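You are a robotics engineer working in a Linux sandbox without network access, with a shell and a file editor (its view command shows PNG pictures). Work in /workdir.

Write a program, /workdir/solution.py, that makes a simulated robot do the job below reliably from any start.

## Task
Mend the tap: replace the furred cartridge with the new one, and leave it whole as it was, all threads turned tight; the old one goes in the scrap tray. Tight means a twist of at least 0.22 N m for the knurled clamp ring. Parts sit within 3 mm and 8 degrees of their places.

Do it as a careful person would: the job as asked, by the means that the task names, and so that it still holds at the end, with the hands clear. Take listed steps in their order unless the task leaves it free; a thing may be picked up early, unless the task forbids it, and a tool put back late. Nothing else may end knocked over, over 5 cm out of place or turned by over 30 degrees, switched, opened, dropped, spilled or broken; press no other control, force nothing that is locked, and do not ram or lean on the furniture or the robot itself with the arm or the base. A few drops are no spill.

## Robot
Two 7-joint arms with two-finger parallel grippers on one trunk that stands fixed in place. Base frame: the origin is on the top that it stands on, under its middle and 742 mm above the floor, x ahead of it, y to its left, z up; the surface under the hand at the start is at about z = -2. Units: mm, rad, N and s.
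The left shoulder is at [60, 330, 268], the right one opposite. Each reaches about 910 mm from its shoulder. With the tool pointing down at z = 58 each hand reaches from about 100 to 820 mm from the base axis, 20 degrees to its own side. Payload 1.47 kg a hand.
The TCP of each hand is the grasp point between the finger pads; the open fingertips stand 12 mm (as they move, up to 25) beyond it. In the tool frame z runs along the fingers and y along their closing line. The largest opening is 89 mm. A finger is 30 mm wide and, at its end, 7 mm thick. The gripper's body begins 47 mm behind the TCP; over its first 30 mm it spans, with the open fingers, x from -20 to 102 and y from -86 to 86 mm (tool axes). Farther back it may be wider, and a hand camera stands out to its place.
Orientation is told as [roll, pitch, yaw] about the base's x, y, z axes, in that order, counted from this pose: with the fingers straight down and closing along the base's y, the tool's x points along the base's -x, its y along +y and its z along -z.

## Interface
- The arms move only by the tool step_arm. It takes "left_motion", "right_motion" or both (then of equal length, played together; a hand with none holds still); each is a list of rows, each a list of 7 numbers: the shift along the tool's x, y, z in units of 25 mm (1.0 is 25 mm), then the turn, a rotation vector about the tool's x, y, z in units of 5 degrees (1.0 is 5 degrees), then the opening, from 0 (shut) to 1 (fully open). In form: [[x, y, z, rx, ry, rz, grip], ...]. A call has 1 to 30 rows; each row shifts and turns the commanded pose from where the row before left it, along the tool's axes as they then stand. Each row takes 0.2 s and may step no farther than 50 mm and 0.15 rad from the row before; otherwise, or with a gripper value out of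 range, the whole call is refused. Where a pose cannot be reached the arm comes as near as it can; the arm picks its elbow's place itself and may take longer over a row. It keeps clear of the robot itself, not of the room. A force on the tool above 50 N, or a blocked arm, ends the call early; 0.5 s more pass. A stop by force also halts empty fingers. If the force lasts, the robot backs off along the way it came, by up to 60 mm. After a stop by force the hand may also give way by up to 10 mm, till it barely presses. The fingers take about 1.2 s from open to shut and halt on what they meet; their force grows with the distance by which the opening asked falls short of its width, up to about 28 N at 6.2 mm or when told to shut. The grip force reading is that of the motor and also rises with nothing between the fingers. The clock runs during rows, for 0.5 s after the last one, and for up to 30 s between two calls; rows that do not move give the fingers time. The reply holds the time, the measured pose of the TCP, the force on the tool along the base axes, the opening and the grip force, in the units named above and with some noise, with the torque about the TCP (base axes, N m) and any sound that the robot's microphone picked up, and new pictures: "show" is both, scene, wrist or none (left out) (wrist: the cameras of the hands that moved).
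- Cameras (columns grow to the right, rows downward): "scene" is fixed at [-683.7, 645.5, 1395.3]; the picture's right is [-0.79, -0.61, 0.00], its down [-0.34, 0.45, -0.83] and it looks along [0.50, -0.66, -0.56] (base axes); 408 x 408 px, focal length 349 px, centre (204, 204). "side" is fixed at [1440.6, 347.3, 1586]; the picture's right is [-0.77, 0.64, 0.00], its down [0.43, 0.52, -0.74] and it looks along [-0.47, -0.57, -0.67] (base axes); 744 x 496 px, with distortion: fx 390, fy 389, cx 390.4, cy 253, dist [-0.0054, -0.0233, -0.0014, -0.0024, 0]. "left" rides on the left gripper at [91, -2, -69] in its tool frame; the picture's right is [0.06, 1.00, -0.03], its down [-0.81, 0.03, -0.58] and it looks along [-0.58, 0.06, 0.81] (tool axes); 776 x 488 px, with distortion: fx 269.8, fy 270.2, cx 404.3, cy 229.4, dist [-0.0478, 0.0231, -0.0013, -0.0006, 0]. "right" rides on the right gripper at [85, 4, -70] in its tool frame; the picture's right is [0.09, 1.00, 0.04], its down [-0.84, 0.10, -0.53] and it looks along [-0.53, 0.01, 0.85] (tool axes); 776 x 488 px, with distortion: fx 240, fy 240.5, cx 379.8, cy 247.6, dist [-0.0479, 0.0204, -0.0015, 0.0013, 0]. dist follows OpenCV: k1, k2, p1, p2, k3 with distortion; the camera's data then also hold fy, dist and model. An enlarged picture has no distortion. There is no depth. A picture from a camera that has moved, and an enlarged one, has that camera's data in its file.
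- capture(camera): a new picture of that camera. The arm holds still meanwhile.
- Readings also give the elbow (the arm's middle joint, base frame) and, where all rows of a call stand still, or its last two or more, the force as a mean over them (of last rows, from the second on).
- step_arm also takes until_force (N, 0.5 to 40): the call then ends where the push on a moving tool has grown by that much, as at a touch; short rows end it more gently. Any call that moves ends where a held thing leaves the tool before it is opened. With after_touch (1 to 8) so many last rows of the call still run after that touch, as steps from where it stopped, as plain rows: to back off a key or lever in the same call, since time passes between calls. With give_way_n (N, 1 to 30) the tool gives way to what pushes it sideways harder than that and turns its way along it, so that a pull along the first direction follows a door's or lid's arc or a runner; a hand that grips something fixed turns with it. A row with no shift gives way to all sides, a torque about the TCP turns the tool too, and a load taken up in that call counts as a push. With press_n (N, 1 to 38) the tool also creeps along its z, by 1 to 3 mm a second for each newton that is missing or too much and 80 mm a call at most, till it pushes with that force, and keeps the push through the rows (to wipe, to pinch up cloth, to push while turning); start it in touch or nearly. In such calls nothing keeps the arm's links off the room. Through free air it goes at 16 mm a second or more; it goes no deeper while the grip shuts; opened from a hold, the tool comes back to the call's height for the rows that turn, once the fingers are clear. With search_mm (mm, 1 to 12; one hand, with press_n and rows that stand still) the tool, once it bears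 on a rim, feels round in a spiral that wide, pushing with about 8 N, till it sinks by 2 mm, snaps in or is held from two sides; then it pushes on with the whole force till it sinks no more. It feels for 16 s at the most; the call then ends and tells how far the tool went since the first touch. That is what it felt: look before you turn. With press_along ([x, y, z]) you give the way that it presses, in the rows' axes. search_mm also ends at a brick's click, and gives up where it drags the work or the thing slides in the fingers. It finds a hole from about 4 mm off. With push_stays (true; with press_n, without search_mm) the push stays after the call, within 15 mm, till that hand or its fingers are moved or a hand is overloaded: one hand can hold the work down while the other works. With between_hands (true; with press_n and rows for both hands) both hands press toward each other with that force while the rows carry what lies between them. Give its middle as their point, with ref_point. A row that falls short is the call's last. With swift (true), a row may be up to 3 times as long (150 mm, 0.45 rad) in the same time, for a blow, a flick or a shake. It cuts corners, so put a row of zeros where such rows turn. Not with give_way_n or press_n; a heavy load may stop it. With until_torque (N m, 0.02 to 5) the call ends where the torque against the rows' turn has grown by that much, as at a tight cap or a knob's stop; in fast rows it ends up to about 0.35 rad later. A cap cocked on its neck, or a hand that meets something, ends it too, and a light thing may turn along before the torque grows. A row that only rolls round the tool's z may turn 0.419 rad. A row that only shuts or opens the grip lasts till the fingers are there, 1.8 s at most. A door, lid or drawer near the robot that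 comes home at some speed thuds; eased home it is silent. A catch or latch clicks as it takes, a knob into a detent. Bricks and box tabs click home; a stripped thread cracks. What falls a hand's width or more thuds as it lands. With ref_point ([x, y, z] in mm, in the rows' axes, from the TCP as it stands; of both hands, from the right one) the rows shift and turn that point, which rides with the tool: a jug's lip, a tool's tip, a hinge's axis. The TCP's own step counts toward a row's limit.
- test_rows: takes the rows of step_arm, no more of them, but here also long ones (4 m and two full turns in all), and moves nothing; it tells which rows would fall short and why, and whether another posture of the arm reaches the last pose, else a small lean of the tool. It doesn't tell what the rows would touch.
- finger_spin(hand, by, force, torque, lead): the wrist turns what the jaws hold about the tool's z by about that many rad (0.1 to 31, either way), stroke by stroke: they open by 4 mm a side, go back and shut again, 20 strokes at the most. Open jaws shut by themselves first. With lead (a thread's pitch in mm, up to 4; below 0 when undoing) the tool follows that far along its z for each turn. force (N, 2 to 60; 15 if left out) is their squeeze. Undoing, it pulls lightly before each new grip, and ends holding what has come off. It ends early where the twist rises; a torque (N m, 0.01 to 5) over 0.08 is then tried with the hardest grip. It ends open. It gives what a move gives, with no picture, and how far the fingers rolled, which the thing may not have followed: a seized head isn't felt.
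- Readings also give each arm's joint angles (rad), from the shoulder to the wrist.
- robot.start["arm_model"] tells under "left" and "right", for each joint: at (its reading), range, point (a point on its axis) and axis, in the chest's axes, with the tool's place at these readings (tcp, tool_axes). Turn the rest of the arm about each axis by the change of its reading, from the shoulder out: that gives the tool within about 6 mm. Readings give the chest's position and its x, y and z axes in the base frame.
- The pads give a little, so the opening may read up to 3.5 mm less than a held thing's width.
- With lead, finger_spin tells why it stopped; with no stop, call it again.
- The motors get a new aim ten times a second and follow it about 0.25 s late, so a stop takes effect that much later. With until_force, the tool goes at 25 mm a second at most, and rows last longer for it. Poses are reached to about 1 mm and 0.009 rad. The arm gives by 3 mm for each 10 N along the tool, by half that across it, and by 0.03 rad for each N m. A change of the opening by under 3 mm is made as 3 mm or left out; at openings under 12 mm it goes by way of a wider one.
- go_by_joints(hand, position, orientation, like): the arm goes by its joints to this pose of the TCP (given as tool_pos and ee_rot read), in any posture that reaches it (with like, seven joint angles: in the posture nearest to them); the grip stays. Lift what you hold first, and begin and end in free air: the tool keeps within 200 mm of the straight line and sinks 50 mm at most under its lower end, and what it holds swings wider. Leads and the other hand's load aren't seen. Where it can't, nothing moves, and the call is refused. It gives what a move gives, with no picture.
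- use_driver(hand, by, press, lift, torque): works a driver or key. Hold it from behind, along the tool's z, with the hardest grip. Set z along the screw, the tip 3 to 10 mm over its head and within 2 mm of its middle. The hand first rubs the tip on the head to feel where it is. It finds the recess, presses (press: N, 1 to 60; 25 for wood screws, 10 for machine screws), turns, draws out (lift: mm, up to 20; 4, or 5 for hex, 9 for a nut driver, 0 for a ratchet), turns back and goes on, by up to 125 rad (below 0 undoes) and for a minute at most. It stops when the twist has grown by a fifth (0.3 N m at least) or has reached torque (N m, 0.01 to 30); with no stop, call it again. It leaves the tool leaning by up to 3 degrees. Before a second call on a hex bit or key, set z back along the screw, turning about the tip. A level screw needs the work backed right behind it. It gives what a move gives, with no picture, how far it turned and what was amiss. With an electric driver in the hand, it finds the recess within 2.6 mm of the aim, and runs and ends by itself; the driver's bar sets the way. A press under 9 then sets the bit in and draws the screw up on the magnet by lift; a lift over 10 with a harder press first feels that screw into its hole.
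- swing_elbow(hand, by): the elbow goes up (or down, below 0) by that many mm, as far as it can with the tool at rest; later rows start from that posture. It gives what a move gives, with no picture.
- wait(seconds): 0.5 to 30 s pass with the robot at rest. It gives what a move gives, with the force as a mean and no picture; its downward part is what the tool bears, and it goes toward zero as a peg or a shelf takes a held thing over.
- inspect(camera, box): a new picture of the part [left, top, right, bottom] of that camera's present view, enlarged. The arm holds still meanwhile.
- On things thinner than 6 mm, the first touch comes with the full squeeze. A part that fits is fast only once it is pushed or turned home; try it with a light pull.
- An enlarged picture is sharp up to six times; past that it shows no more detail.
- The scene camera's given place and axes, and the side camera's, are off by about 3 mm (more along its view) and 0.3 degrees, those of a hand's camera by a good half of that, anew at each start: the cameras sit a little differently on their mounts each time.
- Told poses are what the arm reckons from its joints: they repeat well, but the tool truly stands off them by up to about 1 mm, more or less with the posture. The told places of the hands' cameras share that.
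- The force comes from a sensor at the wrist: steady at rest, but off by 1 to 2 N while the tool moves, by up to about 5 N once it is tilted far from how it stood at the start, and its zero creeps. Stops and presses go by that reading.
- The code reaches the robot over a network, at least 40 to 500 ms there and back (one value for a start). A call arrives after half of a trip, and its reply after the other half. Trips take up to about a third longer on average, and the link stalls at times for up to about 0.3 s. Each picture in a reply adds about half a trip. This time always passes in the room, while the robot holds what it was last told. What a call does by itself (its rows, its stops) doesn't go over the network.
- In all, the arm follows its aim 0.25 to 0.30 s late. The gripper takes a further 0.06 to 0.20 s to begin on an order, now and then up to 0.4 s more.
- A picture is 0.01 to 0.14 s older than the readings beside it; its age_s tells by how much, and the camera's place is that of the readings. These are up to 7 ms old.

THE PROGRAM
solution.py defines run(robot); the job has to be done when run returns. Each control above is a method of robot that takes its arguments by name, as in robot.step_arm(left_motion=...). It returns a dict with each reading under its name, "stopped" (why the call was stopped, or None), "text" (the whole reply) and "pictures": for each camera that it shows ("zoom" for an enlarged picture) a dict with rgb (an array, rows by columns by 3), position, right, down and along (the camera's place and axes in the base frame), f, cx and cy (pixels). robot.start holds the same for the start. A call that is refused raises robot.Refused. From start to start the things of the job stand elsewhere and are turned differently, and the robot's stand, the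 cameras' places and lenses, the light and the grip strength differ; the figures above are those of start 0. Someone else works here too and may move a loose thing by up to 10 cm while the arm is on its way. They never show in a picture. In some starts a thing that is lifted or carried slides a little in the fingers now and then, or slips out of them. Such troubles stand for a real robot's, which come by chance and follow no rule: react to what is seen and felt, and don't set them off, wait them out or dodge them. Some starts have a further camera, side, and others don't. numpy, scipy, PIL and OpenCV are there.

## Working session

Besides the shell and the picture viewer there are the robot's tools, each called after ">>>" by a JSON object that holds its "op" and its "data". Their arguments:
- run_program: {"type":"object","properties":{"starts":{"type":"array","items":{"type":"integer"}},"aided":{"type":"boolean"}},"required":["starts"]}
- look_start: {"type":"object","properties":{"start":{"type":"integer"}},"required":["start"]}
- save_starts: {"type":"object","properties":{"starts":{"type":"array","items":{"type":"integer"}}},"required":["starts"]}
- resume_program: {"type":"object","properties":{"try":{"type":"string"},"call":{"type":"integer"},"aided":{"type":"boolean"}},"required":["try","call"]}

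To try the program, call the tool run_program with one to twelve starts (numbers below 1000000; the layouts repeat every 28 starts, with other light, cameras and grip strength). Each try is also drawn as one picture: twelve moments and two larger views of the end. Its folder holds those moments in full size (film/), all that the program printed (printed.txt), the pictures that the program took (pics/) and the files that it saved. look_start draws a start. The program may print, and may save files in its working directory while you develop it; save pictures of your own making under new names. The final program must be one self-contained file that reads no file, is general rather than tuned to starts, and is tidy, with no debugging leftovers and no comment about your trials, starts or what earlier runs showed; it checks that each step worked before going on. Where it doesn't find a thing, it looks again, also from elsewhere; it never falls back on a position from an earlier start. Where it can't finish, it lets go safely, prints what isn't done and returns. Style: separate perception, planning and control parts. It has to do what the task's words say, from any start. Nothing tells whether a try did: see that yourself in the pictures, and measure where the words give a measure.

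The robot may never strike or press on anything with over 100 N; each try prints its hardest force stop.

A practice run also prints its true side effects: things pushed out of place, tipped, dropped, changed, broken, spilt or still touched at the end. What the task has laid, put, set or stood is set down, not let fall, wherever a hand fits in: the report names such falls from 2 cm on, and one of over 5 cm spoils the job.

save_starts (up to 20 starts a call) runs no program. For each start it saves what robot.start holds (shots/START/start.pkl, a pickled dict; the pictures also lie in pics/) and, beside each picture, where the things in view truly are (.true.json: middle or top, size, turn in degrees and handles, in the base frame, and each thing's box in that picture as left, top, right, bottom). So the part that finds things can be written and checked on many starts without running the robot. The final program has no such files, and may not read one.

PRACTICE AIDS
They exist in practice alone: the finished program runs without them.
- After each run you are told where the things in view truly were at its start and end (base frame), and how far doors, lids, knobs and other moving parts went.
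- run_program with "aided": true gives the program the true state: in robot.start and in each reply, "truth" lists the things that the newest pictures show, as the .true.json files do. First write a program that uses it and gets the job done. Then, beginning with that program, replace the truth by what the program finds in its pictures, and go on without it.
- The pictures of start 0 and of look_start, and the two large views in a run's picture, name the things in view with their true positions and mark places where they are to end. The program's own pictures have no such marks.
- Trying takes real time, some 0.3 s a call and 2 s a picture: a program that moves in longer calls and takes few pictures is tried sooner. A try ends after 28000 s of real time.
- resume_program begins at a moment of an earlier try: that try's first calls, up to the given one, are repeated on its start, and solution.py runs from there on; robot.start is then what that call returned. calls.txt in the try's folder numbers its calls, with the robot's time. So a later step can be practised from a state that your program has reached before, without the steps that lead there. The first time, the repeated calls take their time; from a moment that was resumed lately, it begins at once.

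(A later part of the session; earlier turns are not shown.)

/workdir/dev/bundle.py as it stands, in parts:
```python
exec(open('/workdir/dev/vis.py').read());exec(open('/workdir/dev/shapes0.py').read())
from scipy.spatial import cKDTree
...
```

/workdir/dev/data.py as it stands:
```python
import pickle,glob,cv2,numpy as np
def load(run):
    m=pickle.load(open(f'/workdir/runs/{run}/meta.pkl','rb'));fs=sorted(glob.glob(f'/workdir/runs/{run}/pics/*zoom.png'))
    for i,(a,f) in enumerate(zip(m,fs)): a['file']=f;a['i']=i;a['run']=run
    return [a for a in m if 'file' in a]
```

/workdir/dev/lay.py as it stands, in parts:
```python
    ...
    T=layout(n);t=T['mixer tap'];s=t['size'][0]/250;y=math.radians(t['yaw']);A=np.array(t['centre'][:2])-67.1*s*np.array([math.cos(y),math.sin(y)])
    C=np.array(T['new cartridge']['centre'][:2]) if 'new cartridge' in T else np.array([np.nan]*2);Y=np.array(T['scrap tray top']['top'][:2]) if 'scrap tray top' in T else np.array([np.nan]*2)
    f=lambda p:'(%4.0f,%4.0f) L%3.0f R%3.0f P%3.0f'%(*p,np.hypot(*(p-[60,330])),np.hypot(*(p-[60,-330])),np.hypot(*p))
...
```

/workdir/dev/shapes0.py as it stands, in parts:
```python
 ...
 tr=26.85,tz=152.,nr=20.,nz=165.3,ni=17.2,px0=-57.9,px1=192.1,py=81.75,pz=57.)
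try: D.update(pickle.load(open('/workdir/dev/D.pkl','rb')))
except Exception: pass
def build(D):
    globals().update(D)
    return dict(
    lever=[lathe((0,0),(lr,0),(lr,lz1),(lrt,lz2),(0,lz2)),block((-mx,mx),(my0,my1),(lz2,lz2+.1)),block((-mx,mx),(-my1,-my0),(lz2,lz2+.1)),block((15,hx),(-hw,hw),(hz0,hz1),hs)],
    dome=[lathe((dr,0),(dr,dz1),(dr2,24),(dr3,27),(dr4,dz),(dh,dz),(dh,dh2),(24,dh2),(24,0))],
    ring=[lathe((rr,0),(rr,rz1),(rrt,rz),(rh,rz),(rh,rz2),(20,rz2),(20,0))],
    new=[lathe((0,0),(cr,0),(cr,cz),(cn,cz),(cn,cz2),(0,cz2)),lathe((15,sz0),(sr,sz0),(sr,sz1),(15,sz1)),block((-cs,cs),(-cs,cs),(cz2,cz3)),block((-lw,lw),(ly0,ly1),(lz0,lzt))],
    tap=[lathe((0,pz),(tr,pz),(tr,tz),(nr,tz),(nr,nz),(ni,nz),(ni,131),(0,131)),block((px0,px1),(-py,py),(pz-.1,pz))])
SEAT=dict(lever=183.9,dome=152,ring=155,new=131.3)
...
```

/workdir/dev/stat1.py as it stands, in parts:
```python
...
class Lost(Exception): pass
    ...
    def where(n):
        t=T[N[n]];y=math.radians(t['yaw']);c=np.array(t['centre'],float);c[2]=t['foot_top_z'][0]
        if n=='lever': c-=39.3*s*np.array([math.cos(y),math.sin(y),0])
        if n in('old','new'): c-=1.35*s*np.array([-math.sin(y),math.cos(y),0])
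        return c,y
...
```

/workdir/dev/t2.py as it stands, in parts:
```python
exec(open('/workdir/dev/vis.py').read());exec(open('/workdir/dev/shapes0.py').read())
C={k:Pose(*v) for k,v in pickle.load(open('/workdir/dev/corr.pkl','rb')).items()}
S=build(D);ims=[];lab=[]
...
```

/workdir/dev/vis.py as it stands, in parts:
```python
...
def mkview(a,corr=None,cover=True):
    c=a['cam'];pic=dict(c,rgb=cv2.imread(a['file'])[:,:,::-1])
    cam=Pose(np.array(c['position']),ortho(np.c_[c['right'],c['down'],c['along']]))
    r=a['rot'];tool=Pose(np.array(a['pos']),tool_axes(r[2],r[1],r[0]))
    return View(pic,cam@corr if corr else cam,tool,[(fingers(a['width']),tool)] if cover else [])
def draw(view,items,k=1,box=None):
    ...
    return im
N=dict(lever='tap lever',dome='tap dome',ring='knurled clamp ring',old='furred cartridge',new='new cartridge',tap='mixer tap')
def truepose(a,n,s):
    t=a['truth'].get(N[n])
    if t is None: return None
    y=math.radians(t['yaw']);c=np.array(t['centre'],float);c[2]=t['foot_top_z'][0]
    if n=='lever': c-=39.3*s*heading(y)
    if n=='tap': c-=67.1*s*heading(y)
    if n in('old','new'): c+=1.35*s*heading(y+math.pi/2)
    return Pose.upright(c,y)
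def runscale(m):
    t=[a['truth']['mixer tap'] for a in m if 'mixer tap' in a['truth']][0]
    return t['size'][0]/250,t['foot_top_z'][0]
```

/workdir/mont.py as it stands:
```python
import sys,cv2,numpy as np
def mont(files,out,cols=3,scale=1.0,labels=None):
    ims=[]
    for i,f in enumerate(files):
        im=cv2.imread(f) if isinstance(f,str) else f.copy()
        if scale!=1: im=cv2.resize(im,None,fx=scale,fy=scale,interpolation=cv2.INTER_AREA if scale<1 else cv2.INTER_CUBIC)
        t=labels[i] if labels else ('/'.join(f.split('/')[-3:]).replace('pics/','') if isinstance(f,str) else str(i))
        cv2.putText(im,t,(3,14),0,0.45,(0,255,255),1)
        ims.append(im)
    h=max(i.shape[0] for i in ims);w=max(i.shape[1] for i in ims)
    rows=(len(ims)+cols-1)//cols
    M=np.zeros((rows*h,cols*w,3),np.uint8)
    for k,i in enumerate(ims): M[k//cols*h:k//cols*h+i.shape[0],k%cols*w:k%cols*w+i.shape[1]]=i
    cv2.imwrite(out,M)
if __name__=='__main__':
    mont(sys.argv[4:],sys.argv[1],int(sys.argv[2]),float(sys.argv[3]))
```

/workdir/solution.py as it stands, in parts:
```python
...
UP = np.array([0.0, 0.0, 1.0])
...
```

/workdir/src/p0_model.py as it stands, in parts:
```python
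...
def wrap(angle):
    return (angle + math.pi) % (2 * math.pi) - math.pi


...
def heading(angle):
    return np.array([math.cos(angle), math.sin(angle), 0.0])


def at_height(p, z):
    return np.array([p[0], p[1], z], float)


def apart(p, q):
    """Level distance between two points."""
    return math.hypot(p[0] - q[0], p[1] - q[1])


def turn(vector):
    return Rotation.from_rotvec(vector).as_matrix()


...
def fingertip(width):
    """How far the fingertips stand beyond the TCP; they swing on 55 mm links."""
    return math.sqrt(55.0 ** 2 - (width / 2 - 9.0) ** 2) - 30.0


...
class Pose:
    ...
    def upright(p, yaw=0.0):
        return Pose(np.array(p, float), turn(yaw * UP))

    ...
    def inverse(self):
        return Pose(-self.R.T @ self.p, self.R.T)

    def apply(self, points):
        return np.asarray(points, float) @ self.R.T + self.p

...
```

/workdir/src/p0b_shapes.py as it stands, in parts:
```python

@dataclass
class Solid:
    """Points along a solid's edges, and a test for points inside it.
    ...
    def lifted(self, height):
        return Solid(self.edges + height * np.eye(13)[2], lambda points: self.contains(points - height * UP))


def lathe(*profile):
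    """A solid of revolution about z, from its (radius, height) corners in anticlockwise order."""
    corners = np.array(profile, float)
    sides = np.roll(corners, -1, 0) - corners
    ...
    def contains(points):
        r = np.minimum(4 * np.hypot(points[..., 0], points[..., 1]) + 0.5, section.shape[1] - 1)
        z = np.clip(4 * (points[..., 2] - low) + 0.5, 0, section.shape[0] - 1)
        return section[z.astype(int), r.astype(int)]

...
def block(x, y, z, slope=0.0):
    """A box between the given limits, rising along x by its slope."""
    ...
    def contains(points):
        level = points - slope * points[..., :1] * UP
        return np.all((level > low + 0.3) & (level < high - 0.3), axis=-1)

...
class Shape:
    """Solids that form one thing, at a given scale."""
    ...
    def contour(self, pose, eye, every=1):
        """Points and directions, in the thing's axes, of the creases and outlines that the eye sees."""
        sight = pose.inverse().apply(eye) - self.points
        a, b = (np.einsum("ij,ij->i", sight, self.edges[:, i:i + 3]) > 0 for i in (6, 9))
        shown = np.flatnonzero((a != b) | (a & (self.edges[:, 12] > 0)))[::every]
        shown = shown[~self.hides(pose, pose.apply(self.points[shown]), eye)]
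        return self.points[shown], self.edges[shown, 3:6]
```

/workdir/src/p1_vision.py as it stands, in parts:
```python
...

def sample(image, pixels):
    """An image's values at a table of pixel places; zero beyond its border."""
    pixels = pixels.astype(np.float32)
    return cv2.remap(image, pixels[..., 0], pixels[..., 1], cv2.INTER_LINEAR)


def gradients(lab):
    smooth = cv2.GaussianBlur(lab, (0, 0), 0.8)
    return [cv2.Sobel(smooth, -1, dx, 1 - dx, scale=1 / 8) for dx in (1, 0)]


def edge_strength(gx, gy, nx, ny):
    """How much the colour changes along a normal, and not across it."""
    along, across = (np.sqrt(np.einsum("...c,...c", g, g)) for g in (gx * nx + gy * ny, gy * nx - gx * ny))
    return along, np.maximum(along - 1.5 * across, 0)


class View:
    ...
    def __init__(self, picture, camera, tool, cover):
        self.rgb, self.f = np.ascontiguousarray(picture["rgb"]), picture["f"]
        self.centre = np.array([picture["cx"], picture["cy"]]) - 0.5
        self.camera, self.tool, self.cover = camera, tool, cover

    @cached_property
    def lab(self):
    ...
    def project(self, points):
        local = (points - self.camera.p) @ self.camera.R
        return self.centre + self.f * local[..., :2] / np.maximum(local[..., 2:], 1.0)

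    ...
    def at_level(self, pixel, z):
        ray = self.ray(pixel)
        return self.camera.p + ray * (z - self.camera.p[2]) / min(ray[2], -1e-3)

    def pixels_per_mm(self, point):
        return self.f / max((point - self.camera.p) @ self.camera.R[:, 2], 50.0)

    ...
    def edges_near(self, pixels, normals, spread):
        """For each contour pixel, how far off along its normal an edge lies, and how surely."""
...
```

View /workdir/v/a.png

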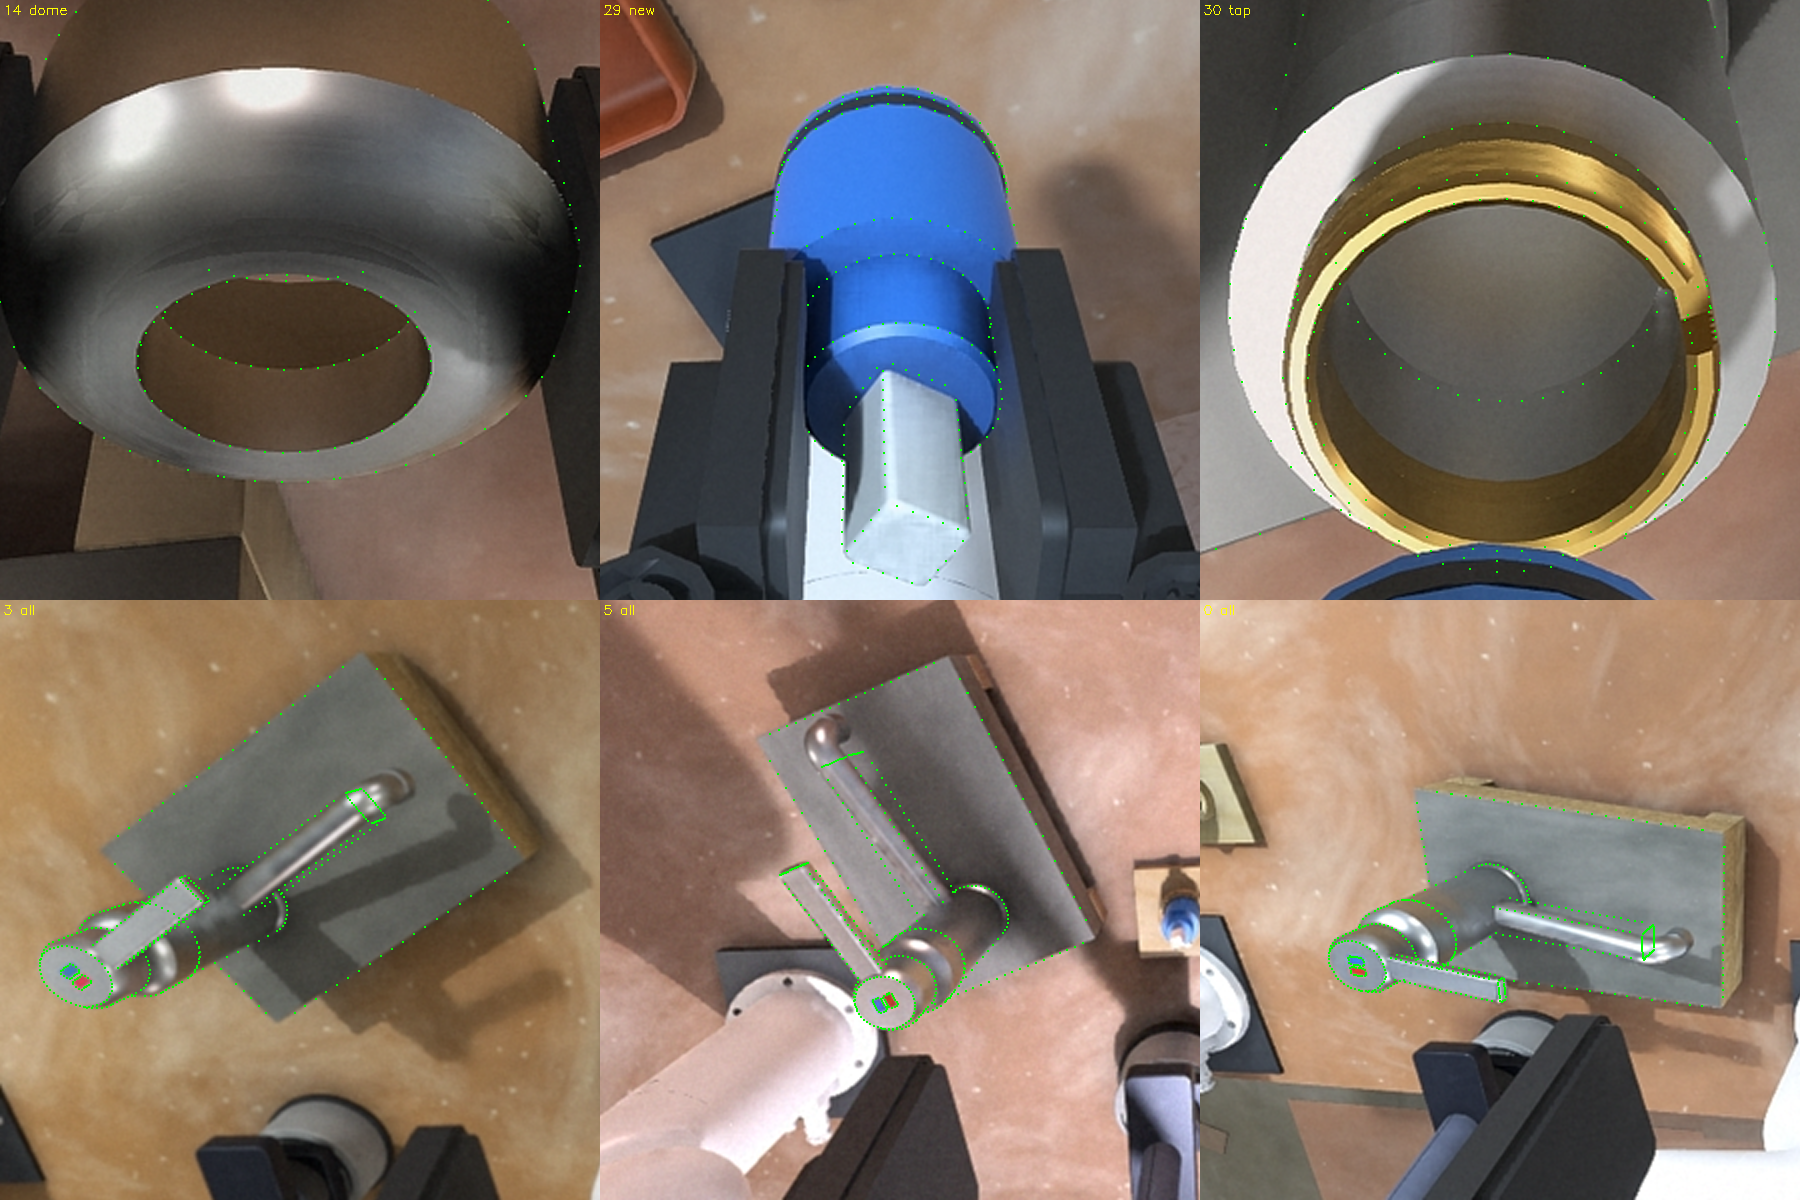

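```bash
cd /workdir && python3 - <<'E'
import pickle
D=pickle.load(open('dev/D.pkl','rb'))
D.update(dz1=18.,dr2=26.,dr3=22.5,dr4=16.5,nt=19.2,nr=20.2,nz1=162.3,cnt=10.6,cz2=46.7,cz1=45.7,lz1=19.)
pickle.dump(D,open('dev/D.pkl','wb'))
s=open('dev/shapes0.py').read()
import re
s=re.sub(r"    dome=\[.*\n","    dome=[lathe((dr,0),(dr,dz1),(24.5,dz1),(24.5,0)),lathe((dr,dz1),(dr2,22.),(dr3,25.8),(dr4,dz),(dh,dz),(dh,dh2))],\n",s)
s=s.replace("(cn,cz2),(0,cz2)","(cn,cz1),(cnt,cz2),(0,cz2)")
s=s.replace("lathe((0,pz),(tr,pz),(tr,tz),(nr,tz),(nr,nz),(ni,nz),(ni,131),(0,131))","lathe((tr,pz),(tr,tz),(17,tz),(17,pz)),lathe((nr,tz),(nr,nz1),(nt,nz),(ni,nz),(17,tz))")
open('dev/shapes0.py','w').write(s)
E
export OMP_NUM_THREADS=1 OPENBLAS_NUM_THREADS=1; python3 dev/bundle.py "[.7,.5,.4,.35,.3,.3,.3,.25]" | grep -v "^01" &
cat > dev/t3.py <<'E'
exec(open('/workdir/dev/vis.py').read());exec(open('/workdir/dev/shapes0.py').read())
ims=[];lab=[]
G=3.
xs=np.arange(800,-100,-G);ys=np.arange(900,-900,-G)
for run in sorted(x.split('/')[-1] for x in glob.glob('/workdir/runs/018_*')):
    m=load(run);s,z0=runscale(m);vs=[mkview(a) for a in m if a['tag']=='survey']
    P=np.stack([*np.meshgrid(xs,ys,indexing='ij'),np.full((len(xs),len(ys)),z0)],-1)
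    tex=[];rgb=[];ok=[]
    B=lambda a,s:cv2.GaussianBlur(a,(0,0),s)
    for v in vs:
        im=sample(v.rgb.astype(np.float32)+8,v.project(P));o=cv2.erode((im[...,0]>7.9).astype(np.uint8),np.ones((9,9)))>0;rgb.append(np.where(o[...,None],im,np.nan));l=np.log(np.maximum(im,8))
        c=l[...,2]-l[...,0];t=B(c,1.2)-B(c,4);t=t/np.sqrt(B(t*t,3)+1e-6);tex.append(t*o);ok.append(o)
    cs=np.array([B(a*b,7)/np.sqrt(B(a*a,7)*B(b*b,7)+.02) for a,b in itertools.combinations(tex,2)])
    cs=np.sort(cs,0)[-1]
    med=np.nan_to_num(np.nanmedian(rgb,0)).clip(0,255).astype(np.uint8)[:,:,::-1]
    ims+=[med,cv2.applyColorMap((cs.clip(0,1)*255).astype(np.uint8),cv2.COLORMAP_JET)];lab+=[run,'']
mont(ims,'v/a.png',4,.8,lab)
E
rm v/a.png; python3 -W ignore dev/t3.py; wait
```

```text
{'lever': 0.826, 'dome': 0.686, 'tap': 0.569, 'ring': 0.76, 'new': 0.583}
{'lr': 20.99, 'lz1': 19.77, 'lrt': 18.14, 'lz2': 23.85, 'mx': 4.81, 'my0': 0.94, 'my1': 6.71, 'hw': 7.99, 'hz0': 12.59, 'hz1': 18.59, 'hs': 0.14, 'hx': 97.17, 'dr': 27.18, 'dz1': 19.96, 'dr2': 26.29, 'dr3': 23.59, 'dr4': 16.5, 'dz': 28.46, 'dh': 12.74, 'dh2': 19.87, 'rr': 23.8, 'rz1': 11.43, 'rrt': 22.5, 'rz': 14.01, 'rh': 11.99, 'rz2': 11.04, 'cr': 16.71, 'cz': 33.15, 'cn': 11.57, 'cz2': 46.94, 'cs': 4.66, 'cz3': 65.44, 'lw': 2.7, 'ly0': -19.57, 'ly1': -15.31, 'lz0': 24.31, 'lzt': 33.38, 'sr': 16.83, 'sz0': 2.29, 'sz1': 5.41, 'tr': 26.37, 'tz': 150.57, 'nr': 20.09, 'nz': 164.1, 'ni': 17.88, 'px0': -57.38, 'px1': 191.95, 'py': 81.49, 'pz': 58.11, 'nt': 19.53, 'nz1': 162.38, 'cnt': 10.73, 'cz1': 45.47}
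lever 121 [-0.09 -0.03 -0.04] [0.5  0.41 0.36]
dome 136 [ 0.07 -0.04 -0.01] [0.36 0.37 0.28]
ring 35 [ 0.02 -0.18  0.14] [0.41 0.48 0.37]
new 50 [-0.18 -0.2   0.12] [0.45 0.55 0.36]
tap 131 [-0.01 -0.01 -0.  ] [0.41 0.44 0.17]
```

View /workdir/v/a.png

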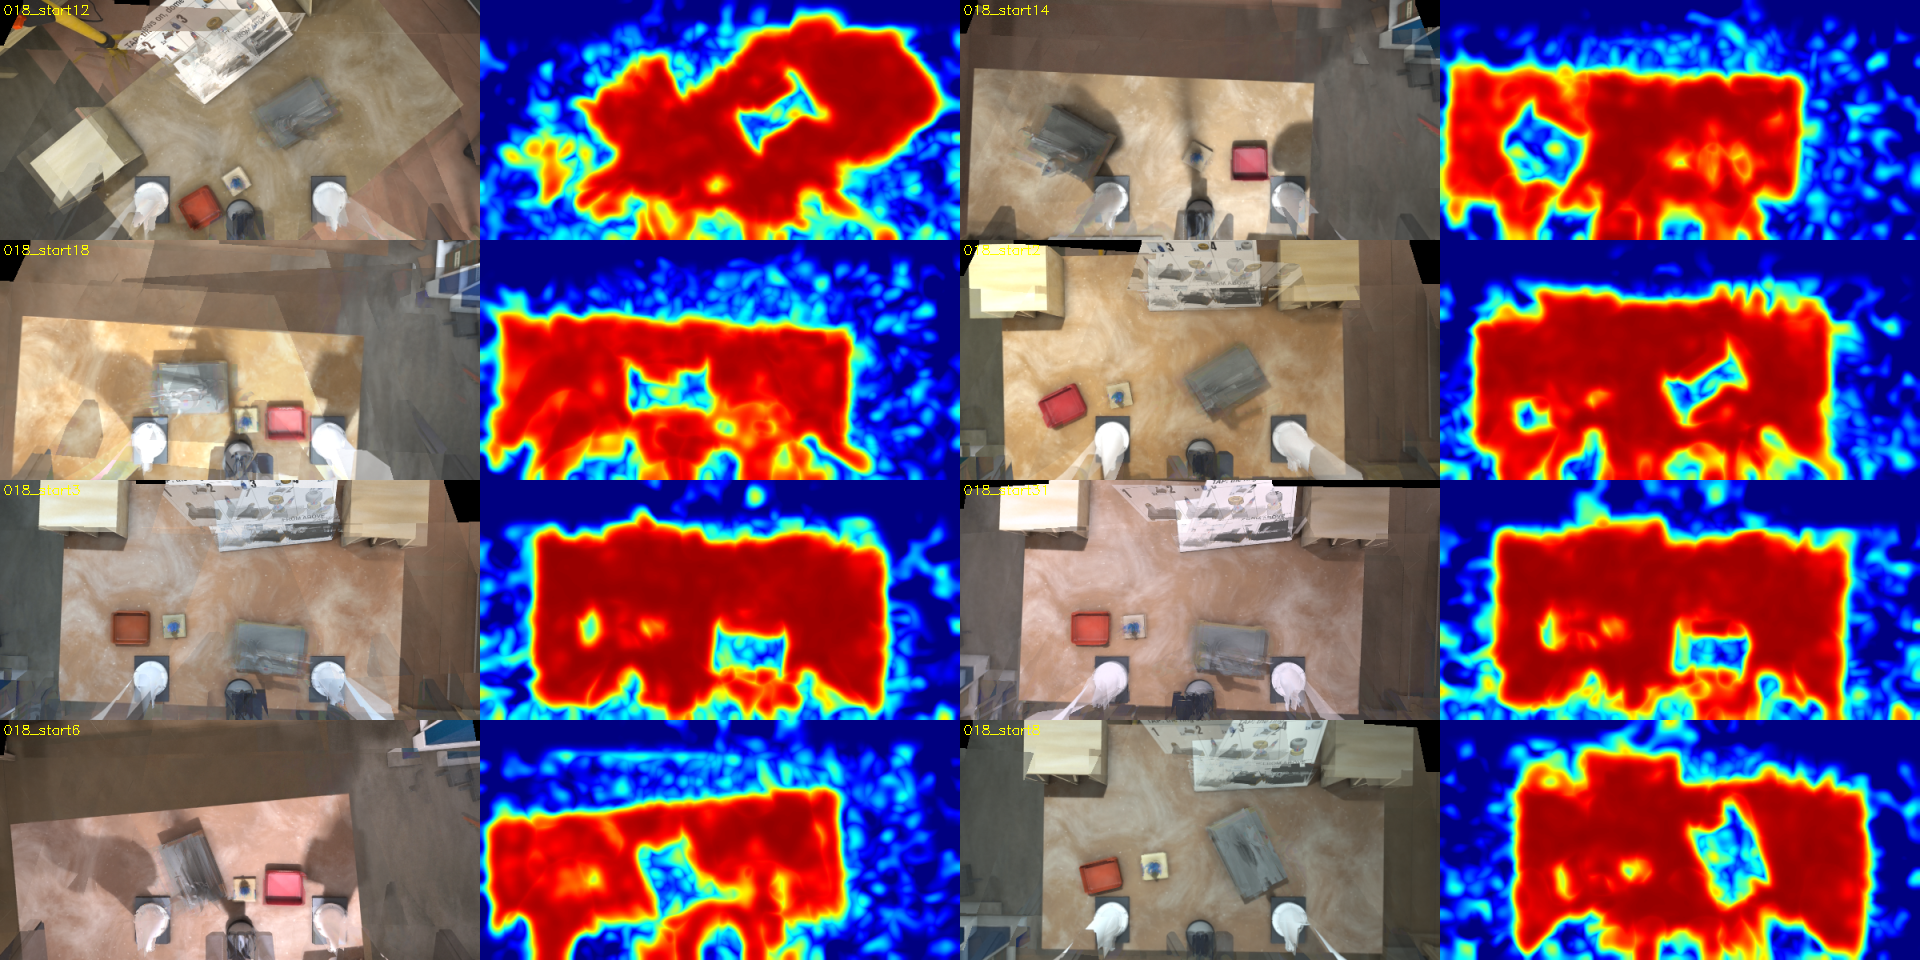

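```bash
cd /workdir && python3 - <<'E'
s=open('src/p0b_shapes.py').read()
s=s.replace('''self.contains(points - height * UP))
''','''self.contains(points - height * UP))

    def rough(self):
        """The same solid as a mere bulk, whose edges are not looked for."""
        return Solid(self.edges * (np.arange(13) < 6), self.contains)
''')
s+='''

@dataclass(eq=False)
class Part:
    """A part of the tap at its nominal size. Its origin is the middle of its foot."""
    name: str
    seat: float     # its foot over the table when it is fitted
    top: float      # its top over its foot
    width: float    # where the jaws take it
    grip: float     # the fingertips over its foot
    keyed: bool     # whether its turn about its axis matters
    solids: list


CARTRIDGE = [lathe((0, 0), (16.7, 0), (16.7, 33.2), (11.6, 33.2), (11.6, 45.5), (10.7, 46.9), (0, 46.9)),
             lathe((15, 2.3), (16.8, 2.3), (16.8, 5.4), (15, 5.4)),
             block((-4.7, 4.7), (-4.7, 4.7), (46.9, 65.4)),
             block((-2.7, 2.7), (-19.6, -15.3), (24.3, 33.4))]
OLD = Part("furred cartridge", 131.3, 67.0, 22.8, 36.5, True, CARTRIDGE)
NEW = Part("new cartridge", 131.3, 67.0, 22.8, 36.5, True, CARTRIDGE)
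RING = Part("clamp ring", 155.0, 15.0, 46.5, 1.5, False, [
    lathe((23.8, 0), (23.8, 11.4), (22.5, 14), (12, 14), (12, 11), (20, 11), (20, 0))])
DOME = Part("dome", 152.0, 29.0, 53.7, 3.0, False, [
    lathe((27.2, 0), (27.2, 20), (24.5, 20), (24.5, 0)),
    lathe((27.2, 20), (26.3, 22), (23.6, 25.8), (16.5, 28.5), (12.7, 28.5), (12.7, 20))])
LEVER = Part("lever", 183.9, 23.9, 42.1, 3.0, True, [
    lathe((0, 0), (21, 0), (21, 19.8), (18.1, 23.9), (0, 23.9)),
    block((15, 97.2), (-8, 8), (12.6, 18.6), slope=0.14),
    block((-4.8, 4.8), (0.9, 6.7), (23.9, 24)),
    block((-4.8, 4.8), (-6.7, -0.9), (23.9, 24))])

PLATE_MIDDLE, PLATE_SIZE, PLATE_TOP = 67.3, (249.3, 163.0), 58.1
NECK_TOP = 164.1
TAP_BODY = [lathe((26.4, PLATE_TOP), (26.4, 150.6), (17, 150.6), (17, PLATE_TOP)),
            lathe((20.1, 150.6), (20.1, 162.4), (19.5, NECK_TOP), (17.9, NECK_TOP), (17, 150.6)),
            block((-57.4, 191.9), (-81.5, 81.5), (PLATE_TOP - 0.1, PLATE_TOP)),
            block((20, 175), (-11, 11), (85, 107), slope=0.1).rough()]
TRAY_SIZE, TRAY_RIM, TRAY_FLOOR = (134.0, 103.0), 35.0, 4.0
STAND_SEAT, STAND_TOP = 11.3, 19.0


def tap_shape(parts, scale):
    return Shape(TAP_BODY + [solid.lifted(part.seat) for part in parts for solid in part.solids], scale)


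def finger_shape(width):
    """The fingers and their links in the tool's axes."""
    tip = fingertip(width)
    return Shape([block((-16, 16), sorted((side * (width / 2 - 0.5), side * (width / 2 + thick))), (-60, tip - back))
                  for side in (1, -1) for thick, back in ((9, -1), (16, 18), (42, 45))])
'''
open('src/p0b_shapes.py','w').write(s)
s=open('src/p1_vision.py').read()
s=s[:s.index('@dataclass\nclass Sighting')]
s=s.replace('''        self.camera, self.tool, self.cover = camera, tool, cover
''','''        self.camera, self.tool, self.cover = camera, tool, cover
        self.maps = {}
''')
s=s.rstrip()+'''

    def edge_maps(self, shrink):
        """For eight directions, how much more edge each place has than its surroundings."""
        if shrink not in self.maps:
            gx, gy = gradients(cv2.resize(self.lab, None, fx=1 / shrink, fy=1 / shrink, interpolation=cv2.INTER_AREA))
            maps = []
            for angle in np.arange(8) * math.pi / 8:
                strength = edge_strength(gx, gy, math.cos(angle), math.sin(angle))[1]
                near = blur(cv2.dilate(strength / (strength + 1.5), np.ones((3, 3))), 0.8)
                maps.append(np.pad(near - 0.7 * blur(near, 8), 1))
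            self.maps[shrink] = np.array(maps)
        return self.maps[shrink]


@dataclass
class Sighting:
    score: float
    pose: Pose
    scale: float = 1.0


def best_of(sightings):
    return max(sightings, key=lambda sighting: sighting.score, default=Sighting(0.0, Pose.upright(0 * UP)))


def fit(shape, guess, views, doubt, axes=np.eye(3), spread=2.0, size_doubt=0.0):
    """Moves a thing's contour onto the edges in the views.

    doubt tells how far the guess may be off along and about the axes. The score is the share of
    the contour that lies on edges.
    """
    pose, change, score, scale = guess, np.zeros(7), 0.0, shape.scale
    prior = np.diag(1 / np.maximum([*doubt, size_doubt], 1e-6) ** 2)
    for mm in (*np.geomspace(spread, 0.35, 10), 0.35):
        matrix, pull, support = prior.copy(), -prior @ change, []
        for view in views:
            points, pixels, normals = view.contour(shape, pose)
            if len(points) < 15:
                continue
            tolerance = max(1.0, mm * view.pixels_per_mm(points.mean(axis=0)))
            offset, weight = view.edges_near(pixels, normals, tolerance)
            moves = [*axes.T, *(np.cross(axis, points - pose.p) for axis in axes.T), points - pose.p]
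            slopes = np.array([((view.project(points + m / 1e3) - pixels) * normals).sum(axis=1) for m in moves]) * 1e3
            matrix += slopes * weight @ slopes.T / tolerance ** 2
            pull += slopes * weight @ offset / tolerance ** 2
            support.extend(weight)
        change += np.linalg.solve(matrix, pull)
        pose = Pose(guess.p + axes @ change[:3], turn(axes @ change[3:6]) @ guess.R)
        shape = Shape(shape.solids, scale * (1 + change[6]))
        score = sum(support) / max(len(support), 80)
    return Sighting(score, pose, shape.scale)


def scan(shape, guess, view, radius):
    """Slides a thing's contour over the picture and gives the level shift that suits it best."""
    points, pixels, normals = view.contour(shape, guess, every=2)
    if len(points) < 25:
        return Sighting(0.0, guess)
    middle = np.median(points, axis=0)
    density = view.pixels_per_mm(middle)
    shrink = max(1, round(density / 1.2))
    maps = view.edge_maps(shrink)
    steps = np.arange(-math.ceil(radius * density / shrink), radius * density / shrink + 1, 1 + (radius > 20), int)
    columns, rows = np.rint((pixels.T + 0.5) / shrink + 0.5).astype(int)[..., None] + steps
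    directions = np.rint(np.arctan2(normals[:, 1], normals[:, 0]) * 8 / math.pi).astype(int) % 8
    scores = maps[directions[:, None, None], rows.clip(0, maps.shape[1] - 1)[:, :, None],
                  columns.clip(0, maps.shape[2] - 1)[:, None]].sum(axis=0) / (len(points) + 20)
    row, column = np.unravel_index(scores.argmax(), scores.shape)
    shift = view.at_level(view.project(middle) + shrink * steps[[column, row]], middle[2]) - middle
    return Sighting(scores.max(), Pose(guess.p + shift, guess.R))


def search(shape, guesses, view, radius, doubt, axes=np.eye(3), count=4):
    """Looks for a thing around the guesses; gives the likeliest finds, fitted, the best first."""
    rough = sorted((scan(shape, guess, view, radius) for guess in guesses), key=lambda s: -s.score)
    return sorted((fit(shape, s.pose, [view], doubt, axes) for s in rough[:count]), key=lambda s: -s.score)


def blur(image, sigma):
    return cv2.GaussianBlur(image, (0, 0), sigma)


def from_above(view, z):
    """The picture as a plan of the level z, in log colours, and where it shows that level."""
    image = sample(view.rgb.astype(np.float32) + 8, view.project(PLAN + z * UP))
    return np.log(np.maximum(image, 8)), ndimage.minimum_filter(image[..., 0] > 7.9, 9)


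def table_top(views, z):
    """The cells of the plan where two views show the same grain at the table's level."""
    grains = []
    for view in views:
        image, shown = from_above(view, z)
        tint = image[..., 2] - image[..., 0]
        grain = blur(tint, 1.2) - blur(tint, 4)
        grains.append(shown * grain / np.sqrt(blur(grain ** 2, 3) + 1e-6))
    alike = np.max([blur(a * b, 7) / np.sqrt(blur(a * a, 7) * blur(b * b, 7) + 0.02)
                    for a, b in itertools.combinations(grains, 2)], axis=0)
    labels, _ = ndimage.label(alike > 0.65)
    return labels == np.bincount(labels.flat, minlength=2)[1:].argmax() + 1


def greyness(image):
    return -np.clip(image.max(axis=-1) - image.min(axis=-1), 0.15, 0.45)


def redness(image):
    return np.clip(image[..., 0] - image[..., 1], 0.3, 0.8)


def blueness(image):
    return np.clip(image[..., 2] - image[..., 0], 0.2, 0.7) * (image[..., 2] > 4.3)


def patches(views, z, tint, size, count=3):
    """Rectangles of that size at the level z that stand out by a tint, the plainest first."""
    plans = [from_above(view, z) for view in views]
    level = sum(tint(image) * shown for image, shown in plans)
    weight = sum(shown.astype(np.float32) for _, shown in plans)
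    span = np.arange(-max(size) // CELL, max(size) // CELL + 1) * CELL
    yaws = np.arange(0, math.pi, 0.06) if size[0] != size[1] else [0.0]
    scores = []
    for yaw in yaws:
        x, y, _ = np.tensordot(turn(-yaw * UP)[:, :2], np.meshgrid(span, span, indexing="ij"), 1)
        beyond = np.maximum(abs(x) - size[0] / 2, abs(y) - size[1] / 2)
        means, shares = [], []
        for zone in (beyond < 0, (beyond > 0) & (beyond < 25)):
            total, share = (cv2.filter2D(a, -1, zone / zone.sum()) for a in (level, weight))
            means.append(total / np.maximum(share, 1e-3))
            shares.append(share)
        scores.append((means[0] - means[1]) * (np.minimum(*shares) > 0.6))
    score, found = np.max(scores, axis=0), []
    for _ in range(count):
        cell = np.unravel_index(score.argmax(), score.shape)
        found.append(Sighting(score[cell], Pose.upright(PLAN[cell] + z * UP, yaws[np.argmax([s[cell] for s in scores])])))
        score[np.linalg.norm(PLAN - PLAN[cell], axis=-1) < 30 + min(size) / 2] = 0
    return found


def find_tap(views, parts, table=0.0):
    """The tap's pose and size, from its grey plate and then its whole contour."""
    best = best_of([])
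    for patch in patches(views, table + PLATE_TOP, greyness, PLATE_SIZE):
        near = sorted(views, key=lambda view: apart(view.camera.p, patch.pose.p))[:4]
        for yaw, scale in itertools.product((patch.pose.yaw, patch.pose.yaw + math.pi), (0.95, 1.02, 1.1)):
            guess = Pose.upright(at_height(patch.pose.p - PLATE_MIDDLE * scale * heading(yaw), table), yaw)
            found = fit(tap_shape(parts, scale), guess, near, (15, 15, 6, 0, 0, 0.1), spread=8.0, size_doubt=0.05)
            best = best_of([best, found])
        if best.score > SEEN_FROM_AFAR:
            return best
    return None


def find_tray(views, table):
    found = patches(views, table + 0.7 * TRAY_RIM, redness, TRAY_SIZE, 1)[0]
    return Pose(at_height(found.pose.p, table + TRAY_FLOOR), found.pose.R) if found.score > 0.12 else None


def find_new_cartridge(views, table):
    found = patches(views, table + 40, blueness, (30, 30), 1)[0]
    return found.pose.p if found.score > 0.08 else None


def calibrate(shape, views, poses, top, touched):
    """Finds how the camera truly sits on the hand, with the tap's pose and size.

    poses tells where each view saw the tap; the point on its axis at the height top was felt at
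    the height touched. Gives the camera's correction and a sighting of the tap.
    """
    points = [pose.inverse().apply(view.contour(shape, pose, 5)[0]) for view, pose in zip(views, poses)]
    seen = [(view.camera.inverse() @ pose).apply(p) for view, pose, p in zip(views, poses, points)]

    def unpack(x):
        return Pose(x[:3], turn(x[3:6] / 1e3)), poses[0] @ Pose(x[6:9], turn(x[9:12] / 1e3)), 1 + x[12] / 1e3

    def misses(x):
        correction, tap, growth = unpack(x)
        rows = [x[:3] / 3, x[3:6] / 4, tap.R[:2, 2] / 0.003, [(tap.apply(growth * top * UP)[2] - touched) / 0.1]]
        for view, p, target in zip(views, points, seen):
            local = ((view.camera @ correction).inverse() @ tap).apply(growth * p)
            rows.append(((local[:, :2] / local[:, 2:] - target[:, :2] / target[:, 2:]) / 0.003).ravel())
        return np.concatenate(rows)

    correction, tap, growth = unpack(optimize.least_squares(misses, np.zeros(13), loss="soft_l1").x)
    return correction, Sighting(1.0, tap, shape.scale * growth)
'''
s=s.replace('''def blur(image, sigma):
    return cv2.GaussianBlur(image, (0, 0), sigma)


''','').replace('''def gradients(lab):
    smooth = cv2.GaussianBlur(lab, (0, 0), 0.8)
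    return [cv2.Sobel(smooth,''','''def blur(image, sigma):
    return cv2.GaussianBlur(image, (0, 0), sigma)


def gradients(lab):
    return [cv2.Sobel(blur(lab, 0.8),''').replace('''def sample(''','''CELL = 3.0
PLAN = np.stack(np.meshgrid(np.arange(-100, 850, CELL), np.arange(-950, 950, CELL), 0.0, indexing="ij"), -1)[:, :, 0]
SEEN_FROM_AFAR = 0.25


def sample(''',1)
open('src/p1_vision.py','w').write(s)
E
sed -i "s/fingers(a\['width'\])/finger_shape(a['width'])/" dev/vis.py
cat > dev/t4.py <<'E'
exec(open('/workdir/dev/vis.py').read())
import time
C={k:Pose(*v) for k,v in pickle.load(open('/workdir/dev/corr.pkl','rb')).items()}
ALL=[OLD,RING,DOME,LEVER]
for run in sorted(x.split('/')[-1] for x in glob.glob('/workdir/runs/018_*')):
    m=load(run);s,z0=runscale(m);vs=[mkview(a) for a in m if a['tag']=='survey'];T={}
    for a in m[:6]: T.update(a['truth'])
    T=dict(truth=T);t=time.time();g=truepose(T,'tap',s)
    ps=patches(vs,58,greyness,PLATE_SIZE);print(run,[(round(float(p.score),2),round(apart(p.pose.p,T['truth']['mixer tap']['centre']))) for p in ps],round(time.time()-t,1),end=' ')
    f=find_tap(vs,ALL)
    if not f: print('none');continue
    print('tap',round(f.score,2),(f.pose.p-g.p).round(1),round(math.degrees(wrap(f.pose.yaw-g.yaw)),1),round(f.scale-s,3),round(time.time()-t,1))
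    y=patches(vs,z0+25,redness,TRAY_SIZE,2);Y=T['truth']['scrap tray top'];c=patches(vs,z0+40,blueness,(30,30),2)
    print('   tray',[round(float(p.score),2) for p in y],(y[0].pose.p-Y['top'])[:2].round(),round(math.degrees(wrap(2*(y[0].pose.yaw-math.radians(Y['yaw'])))/2)),'cart',[round(float(p.score),2) for p in c],(c[0].pose.p-truepose(T,'new',s).p)[:2].round())
    cv=[mkview(a) for a in m if a['tag']=='calib'];sh=tap_shape(ALL,f.scale)
    fs=[search(sh,[f.pose],v,12,(3,3,4,.004,.004,.02))[0] for v in cv]
    cor,tp=calibrate(sh,cv,[x.pose for x in fs],207.8*f.scale,z0+207.8*s)
    print('   cal',[round(float(x.score),2) for x in fs],(cor.p-C[run].p).round(2),(Rotation.from_matrix(cor.R@C[run].R.T).as_rotvec()*1e3).round(1),(tp.pose.apply(180*UP)-g.apply(180*UP)).round(2),round(tp.scale-s,4))
E
python3 dev/t4.py
```

```text
018_start12 [(0.18, 2), (0.14, 778), (0.13, 795)] 1.4 tap 0.62 [ 0.1  0.5 -0.2] 0.3 0.003 9.2
   tray [0.32, 0.11] [ 0. -1.] 7 cart [0.37, 0.14] [ 2. -1.]
   cal [0.87, 0.9, 0.86, 0.9, 0.91] [ 0.18 -0.05 -0.91] [-0.5 -0.9 -0.2] [-0.52  0.08 -1.04] 0.005
018_start14 [(0.13, 8), (0.09, 359), (0.09, 256)] 1.4 tap 0.53 [0.9 0.5 0.6] -0.7 0.002 9.0
   tray [0.28, 0.06] [-9.  1.] -2 cart [0.41, 0.4] [0. 3.]
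   cal [0.88, 0.83, 0.85, 0.81, 0.86] [ 0.1   0.56 -1.39] [ 0.8 -1.6  1.8] [-1.2   0.41 -2.17] 0.0105
018_start18 [(0.18, 9), (0.11, 404), (0.1, 452)] 1.5 tap 0.45 [-0.9  4.2  1. ] -0.8 0.005 9.6
   tray [0.18, 0.06] [-6.  3.] -2 cart [0.33, 0.26] [8. 5.]
   cal [0.85, 0.72, 0.85, 0.81, 0.82] [ 0.21 -0.35 -0.23] [-2.6 -0.2  1.7] [-0.75  0.32 -1.18] 0.0057
018_start2 [(0.24, 4), (0.18, 380), (0.17, 420)] 1.5 tap 0.42 [3.7 0.1 1.2] 0.6 0.004 9.9
   tray [0.34, 0.16] [ 11. -26.] 85 cart [0.39, 0.13] [ 4. -0.]
   cal [0.87, 0.85, 0.78, 0.81, 0.88] [-0.22  0.73 -0.66] [ 2.5  0.3 -1.8] [-0.8   0.25 -1.22] 0.0059
018_start3 [(0.14, 7), (0.12, 514), (0.09, 829)] 1.6 tap 0.62 [ 1.3  2.9 -0.7] -0.2 -0.002 9.9
   tray [0.25, 0.06] [-2.  3.] -1 cart [0.39, 0.16] [5. 1.]
   cal [0.87, 0.85, 0.85, 0.83, 0.88] [-0.09  0.1  -0.85] [-1.5  1.3 -2.2] [ 0.28  0.32 -0.78] 0.0037
018_start31 [(0.17, 3), (0.13, 821), (0.12, 512)] 1.5 tap 0.56 [0.3 2.4 3.5] -0.2 -0.004 9.5
   tray [0.37, 0.07] [-2.  0.] -1 cart [0.4, 0.2] [ 2. -2.]
   cal [0.88, 0.77, 0.81, 0.8, 0.87] [ 0.63 -0.12 -0.47] [-3.8 -1.8 -0.1] [-0.67  0.64 -0.51] 0.0024
018_start6 [(0.13, 7), (0.1, 703), (0.1, 792)] 1.5 tap 0.63 [-0.4 -1.5  2.1] -0.2 0.0 9.2
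   tray [0.24, 0.13] [ 0. 20.] -86 cart [0.39, 0.31] [ 494. -851.]
   cal [0.75, 0.75, 0.85, 0.87, 0.89] [ 0.28 -0.84 -0.67] [-3.8 -3.1  4.1] [-0.56  0.56 -1.46] 0.0071
018_start8 [(0.11, 556), (0.07, 1066), (0.07, 609)] 1.5 tap 0.29 [ 359.4 -528.7    5.5] -26.8 -0.085 18.8
   tray [0.34, 0.09] [-4.  2.] 0 cart [0.39, 0.29] [1. 4.]
   cal [0.0, 0.0, 0.0, 0.0, 0.0] [-1.31  1.07 -1.5 ] [-1.   1.1 -0.8] [ 359.37 -528.69   17.26] -0.083
```

```bash
cd /workdir && python3 - <<'E'
s=open('src/p1_vision.py').read()
a=s.index('def greyness');b=s.index('def calibrate')
s=s[:a]+'''def greyness(image):
    return np.clip(image[..., 2] - image[..., 0], 0.05, 0.35)


def redness(image):
    return np.clip(image[..., 0] - image[..., 1], 0.15, 0.55)


def blueness(image):
    return (np.clip(image[..., 2] - image[..., 0], 0.8, 1.3) - 0.8) * (image[..., 2] > -0.1)


def patches(views, top, z, tint, size, count=1):
    """Rectangles at the level z over the table top that stand out from it by a tint, the plainest first."""
    zone = cv2.fillConvexPoly(np.zeros(top.shape, np.uint8), cv2.convexHull(np.argwhere(top)[:, ::-1]), 1) > 0
    level, weight = np.zeros((2, *top.shape), np.float32)
    for view in views:
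        image, shown = from_above(view, z)
        if np.any(shown & top):
            level += shown * tint(image - np.median(image[shown & top], axis=0))
            weight += shown
    span = np.arange(-(max(size) // CELL), max(size) // CELL + 1) * CELL
    yaws = np.arange(0, math.pi, 0.06) if size[0] != size[1] else [0.0]
    scores = []
    for yaw in yaws:
        x, y, _ = np.tensordot(turn(-yaw * UP)[:, :2], np.meshgrid(span, span, indexing="ij"), 1)
        beyond = np.maximum(abs(x) - size[0] / 2, abs(y) - size[1] / 2)
        means, shares = [], []
        for kernel in (beyond < 0, (beyond > 0) & (beyond < 25)):
            total, share = (cv2.filter2D(a, -1, kernel / kernel.sum()) for a in (level, weight))
            means.append(total / np.maximum(share, 1e-3))
            shares.append(share)
        scores.append((means[0] - means[1]) * (np.minimum(*shares) > 0.6) * zone)
    score, turned, found = np.max(scores, axis=0), np.argmax(scores, axis=0), []
    for _ in range(count):
        cell = np.unravel_index(score.argmax(), score.shape)
        found.append(Sighting(score[cell], Pose.upright(PLAN[cell] + z * UP, yaws[turned[cell]])))
        score[np.linalg.norm(PLAN - PLAN[cell], axis=-1) < 30 + min(size) / 2] = 0
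    return found


def find_tap(views, top, parts):
    """The tap's pose and size, from its grey plate and then its whole contour."""
    found = []
    for patch in patches(views, top, PLATE_TOP, greyness, PLATE_SIZE, 3):
        near = sorted(views, key=lambda view: apart(view.camera.p, patch.pose.p))[:4]
        for yaw, scale in itertools.product((patch.pose.yaw, patch.pose.yaw + math.pi), (0.95, 1.02, 1.1)):
            guess = Pose.upright(at_height(patch.pose.p - PLATE_MIDDLE * scale * heading(yaw), 0), yaw)
            found.append(fit(tap_shape(parts, scale), guess, near, (15, 15, 8, 0, 0, 0.1), spread=8, size_doubt=0.05))
        if best_of(found).score > 0.35:
            return best_of(found)
    return None


def find_tray(views, top, table):
    found, = patches(views, top, table + 0.8 * TRAY_RIM, redness, TRAY_SIZE)
    return Pose(at_height(found.pose.p, table + TRAY_FLOOR), found.pose.R) if found.score > 0.12 else None


def find_new_cartridge(views, top, table):
    found, = patches(views, top, table + 40, blueness, (30, 30))
    return found.pose.p if found.score > 0.08 else None


'''+s[b:]
s=s.replace("SEEN_FROM_AFAR = 0.25\n","")
open('src/p1_vision.py','w').write(s)
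s=open('src/p0b_shapes.py').read().replace("(134.0, 103.0)","(154.0, 124.0)");open('src/p0b_shapes.py','w').write(s)
s=open('dev/t4.py').read()
s=s.replace("    ps=patches","    top=table_top(vs,0.);ps=patches").replace("(vs,58,greyness,PLATE_SIZE)","(vs,top,58,greyness,PLATE_SIZE,3)").replace("find_tap(vs,","find_tap(vs,top,").replace("(vs,z0","(vs,top,z0")
s=s[:s.index("    cv=[")]+"    print('   area',top.sum(),table_top(vs,z0).sum(),z0)\n"
open('dev/t4.py','w').write(s)
E
python3 dev/t4.py
```

```text
018_start12 [(0.24, 2), (0.11, 339), (0.1, 610)] 1.6 tap 0.62 [ 0.1  0.5 -0.2] 0.3 0.003 9.1
   tray [0.29, 0.05] [ 0. -1.] 0 cart [0.31, 0.0] [5. 2.]
   area 74727 75560 -5.0
018_start14 [(0.18, 4), (0.1, 252), (0.1, 807)] 1.5 tap 0.53 [0.9 0.5 0.6] -0.7 0.002 8.9
   tray [0.26, 0.05] [0. 7.] -2 cart [0.12, 0.0] [-3.  3.]
   area 72244 72721 -4.0
018_start18 [(0.2, 7), (0.1, 336), (0.1, 272)] 1.5 tap 0.45 [-0.9  4.2  1.1] -0.8 0.005 9.2
   tray [0.19, 0.05] [0. 9.] -2 cart [0.3, 0.01] [8. 5.]
   area 70160 72510 -10.0
018_start2 [(0.24, 4), (0.16, 328), (0.16, 367)] 1.5 tap 0.42 [3.7 0.1 1.2] 0.6 0.004 9.7
   tray [0.34, 0.08] [-1. -5.] 1 cart [0.38, 0.01] [ 4. -0.]
   area 84267 85469 -5.0
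018_start3 [(0.22, 7), (0.16, 429), (0.12, 439)] 1.5 tap 0.62 [ 1.3  2.9 -0.7] -0.2 -0.002 9.5
   tray [0.26, 0.05] [ 1. -3.] -1 cart [0.36, 0.01] [5. 1.]
   area 84624 85770 -4.0
018_start31 [(0.23, 3), (0.13, 430), (0.12, 450)] 1.5 tap 0.56 [0.3 2.4 3.5] -0.2 -0.004 8.9
   tray [0.33, 0.06] [1. 3.] -1 cart [0.36, 0.0] [2. 1.]
   area 85912 86226 -4.0
018_start6 [(0.18, 4), (0.09, 333), (0.09, 529)] 1.4 tap 0.63 [-0.4 -1.5  2.1] -0.2 0.0 9.1
   tray [0.23, 0.05] [ 0. -1.] -3 cart [0.19, 0.0] [ 2. -2.]
   area 60480 64447 -10.0
018_start8 [(0.17, 8), (0.15, 556), (0.13, 313)] 1.5 tap 0.54 [-0.8  1.8 -0.5] 0.3 0.007 9.2
   tray [0.32, 0.06] [-1. -1.] 0 cart [0.38, 0.02] [1. 4.]
   area 81340 82656 -5.0
```

```bash
cd /workdir && sed -i 's/(image\[..., 2\] > -0.1)/(image[..., 2] > -0.5)/' src/p1_vision.py && ls runs/018_start18 runs/018_start18/film | head -40 && python3 - <<'E'
import glob,cv2
f=sorted(glob.glob('/workdir/runs/018_start18/film/*'));print(cv2.imread(f[0]).shape)
from mont import mont
g=sorted(glob.glob('/workdir/runs/016_start4/film/*'))
mont([f[len(f)//2],g[5]],'v/a.png',2,1)
E
```

```text
runs/018_start18:
calls.txt
film
film.png
log.txt
meta.pkl
pics
printed.txt
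solution.py

runs/018_start18/film:
00_0s.png
01_13s.png
02_18s.png
03_31s.png
04_44s.png
05_51s.png
06_63s.png
07_69s.png
08_83s.png
09_100s.png
10_106s.png
11_121s.png
(400, 640, 3)
```

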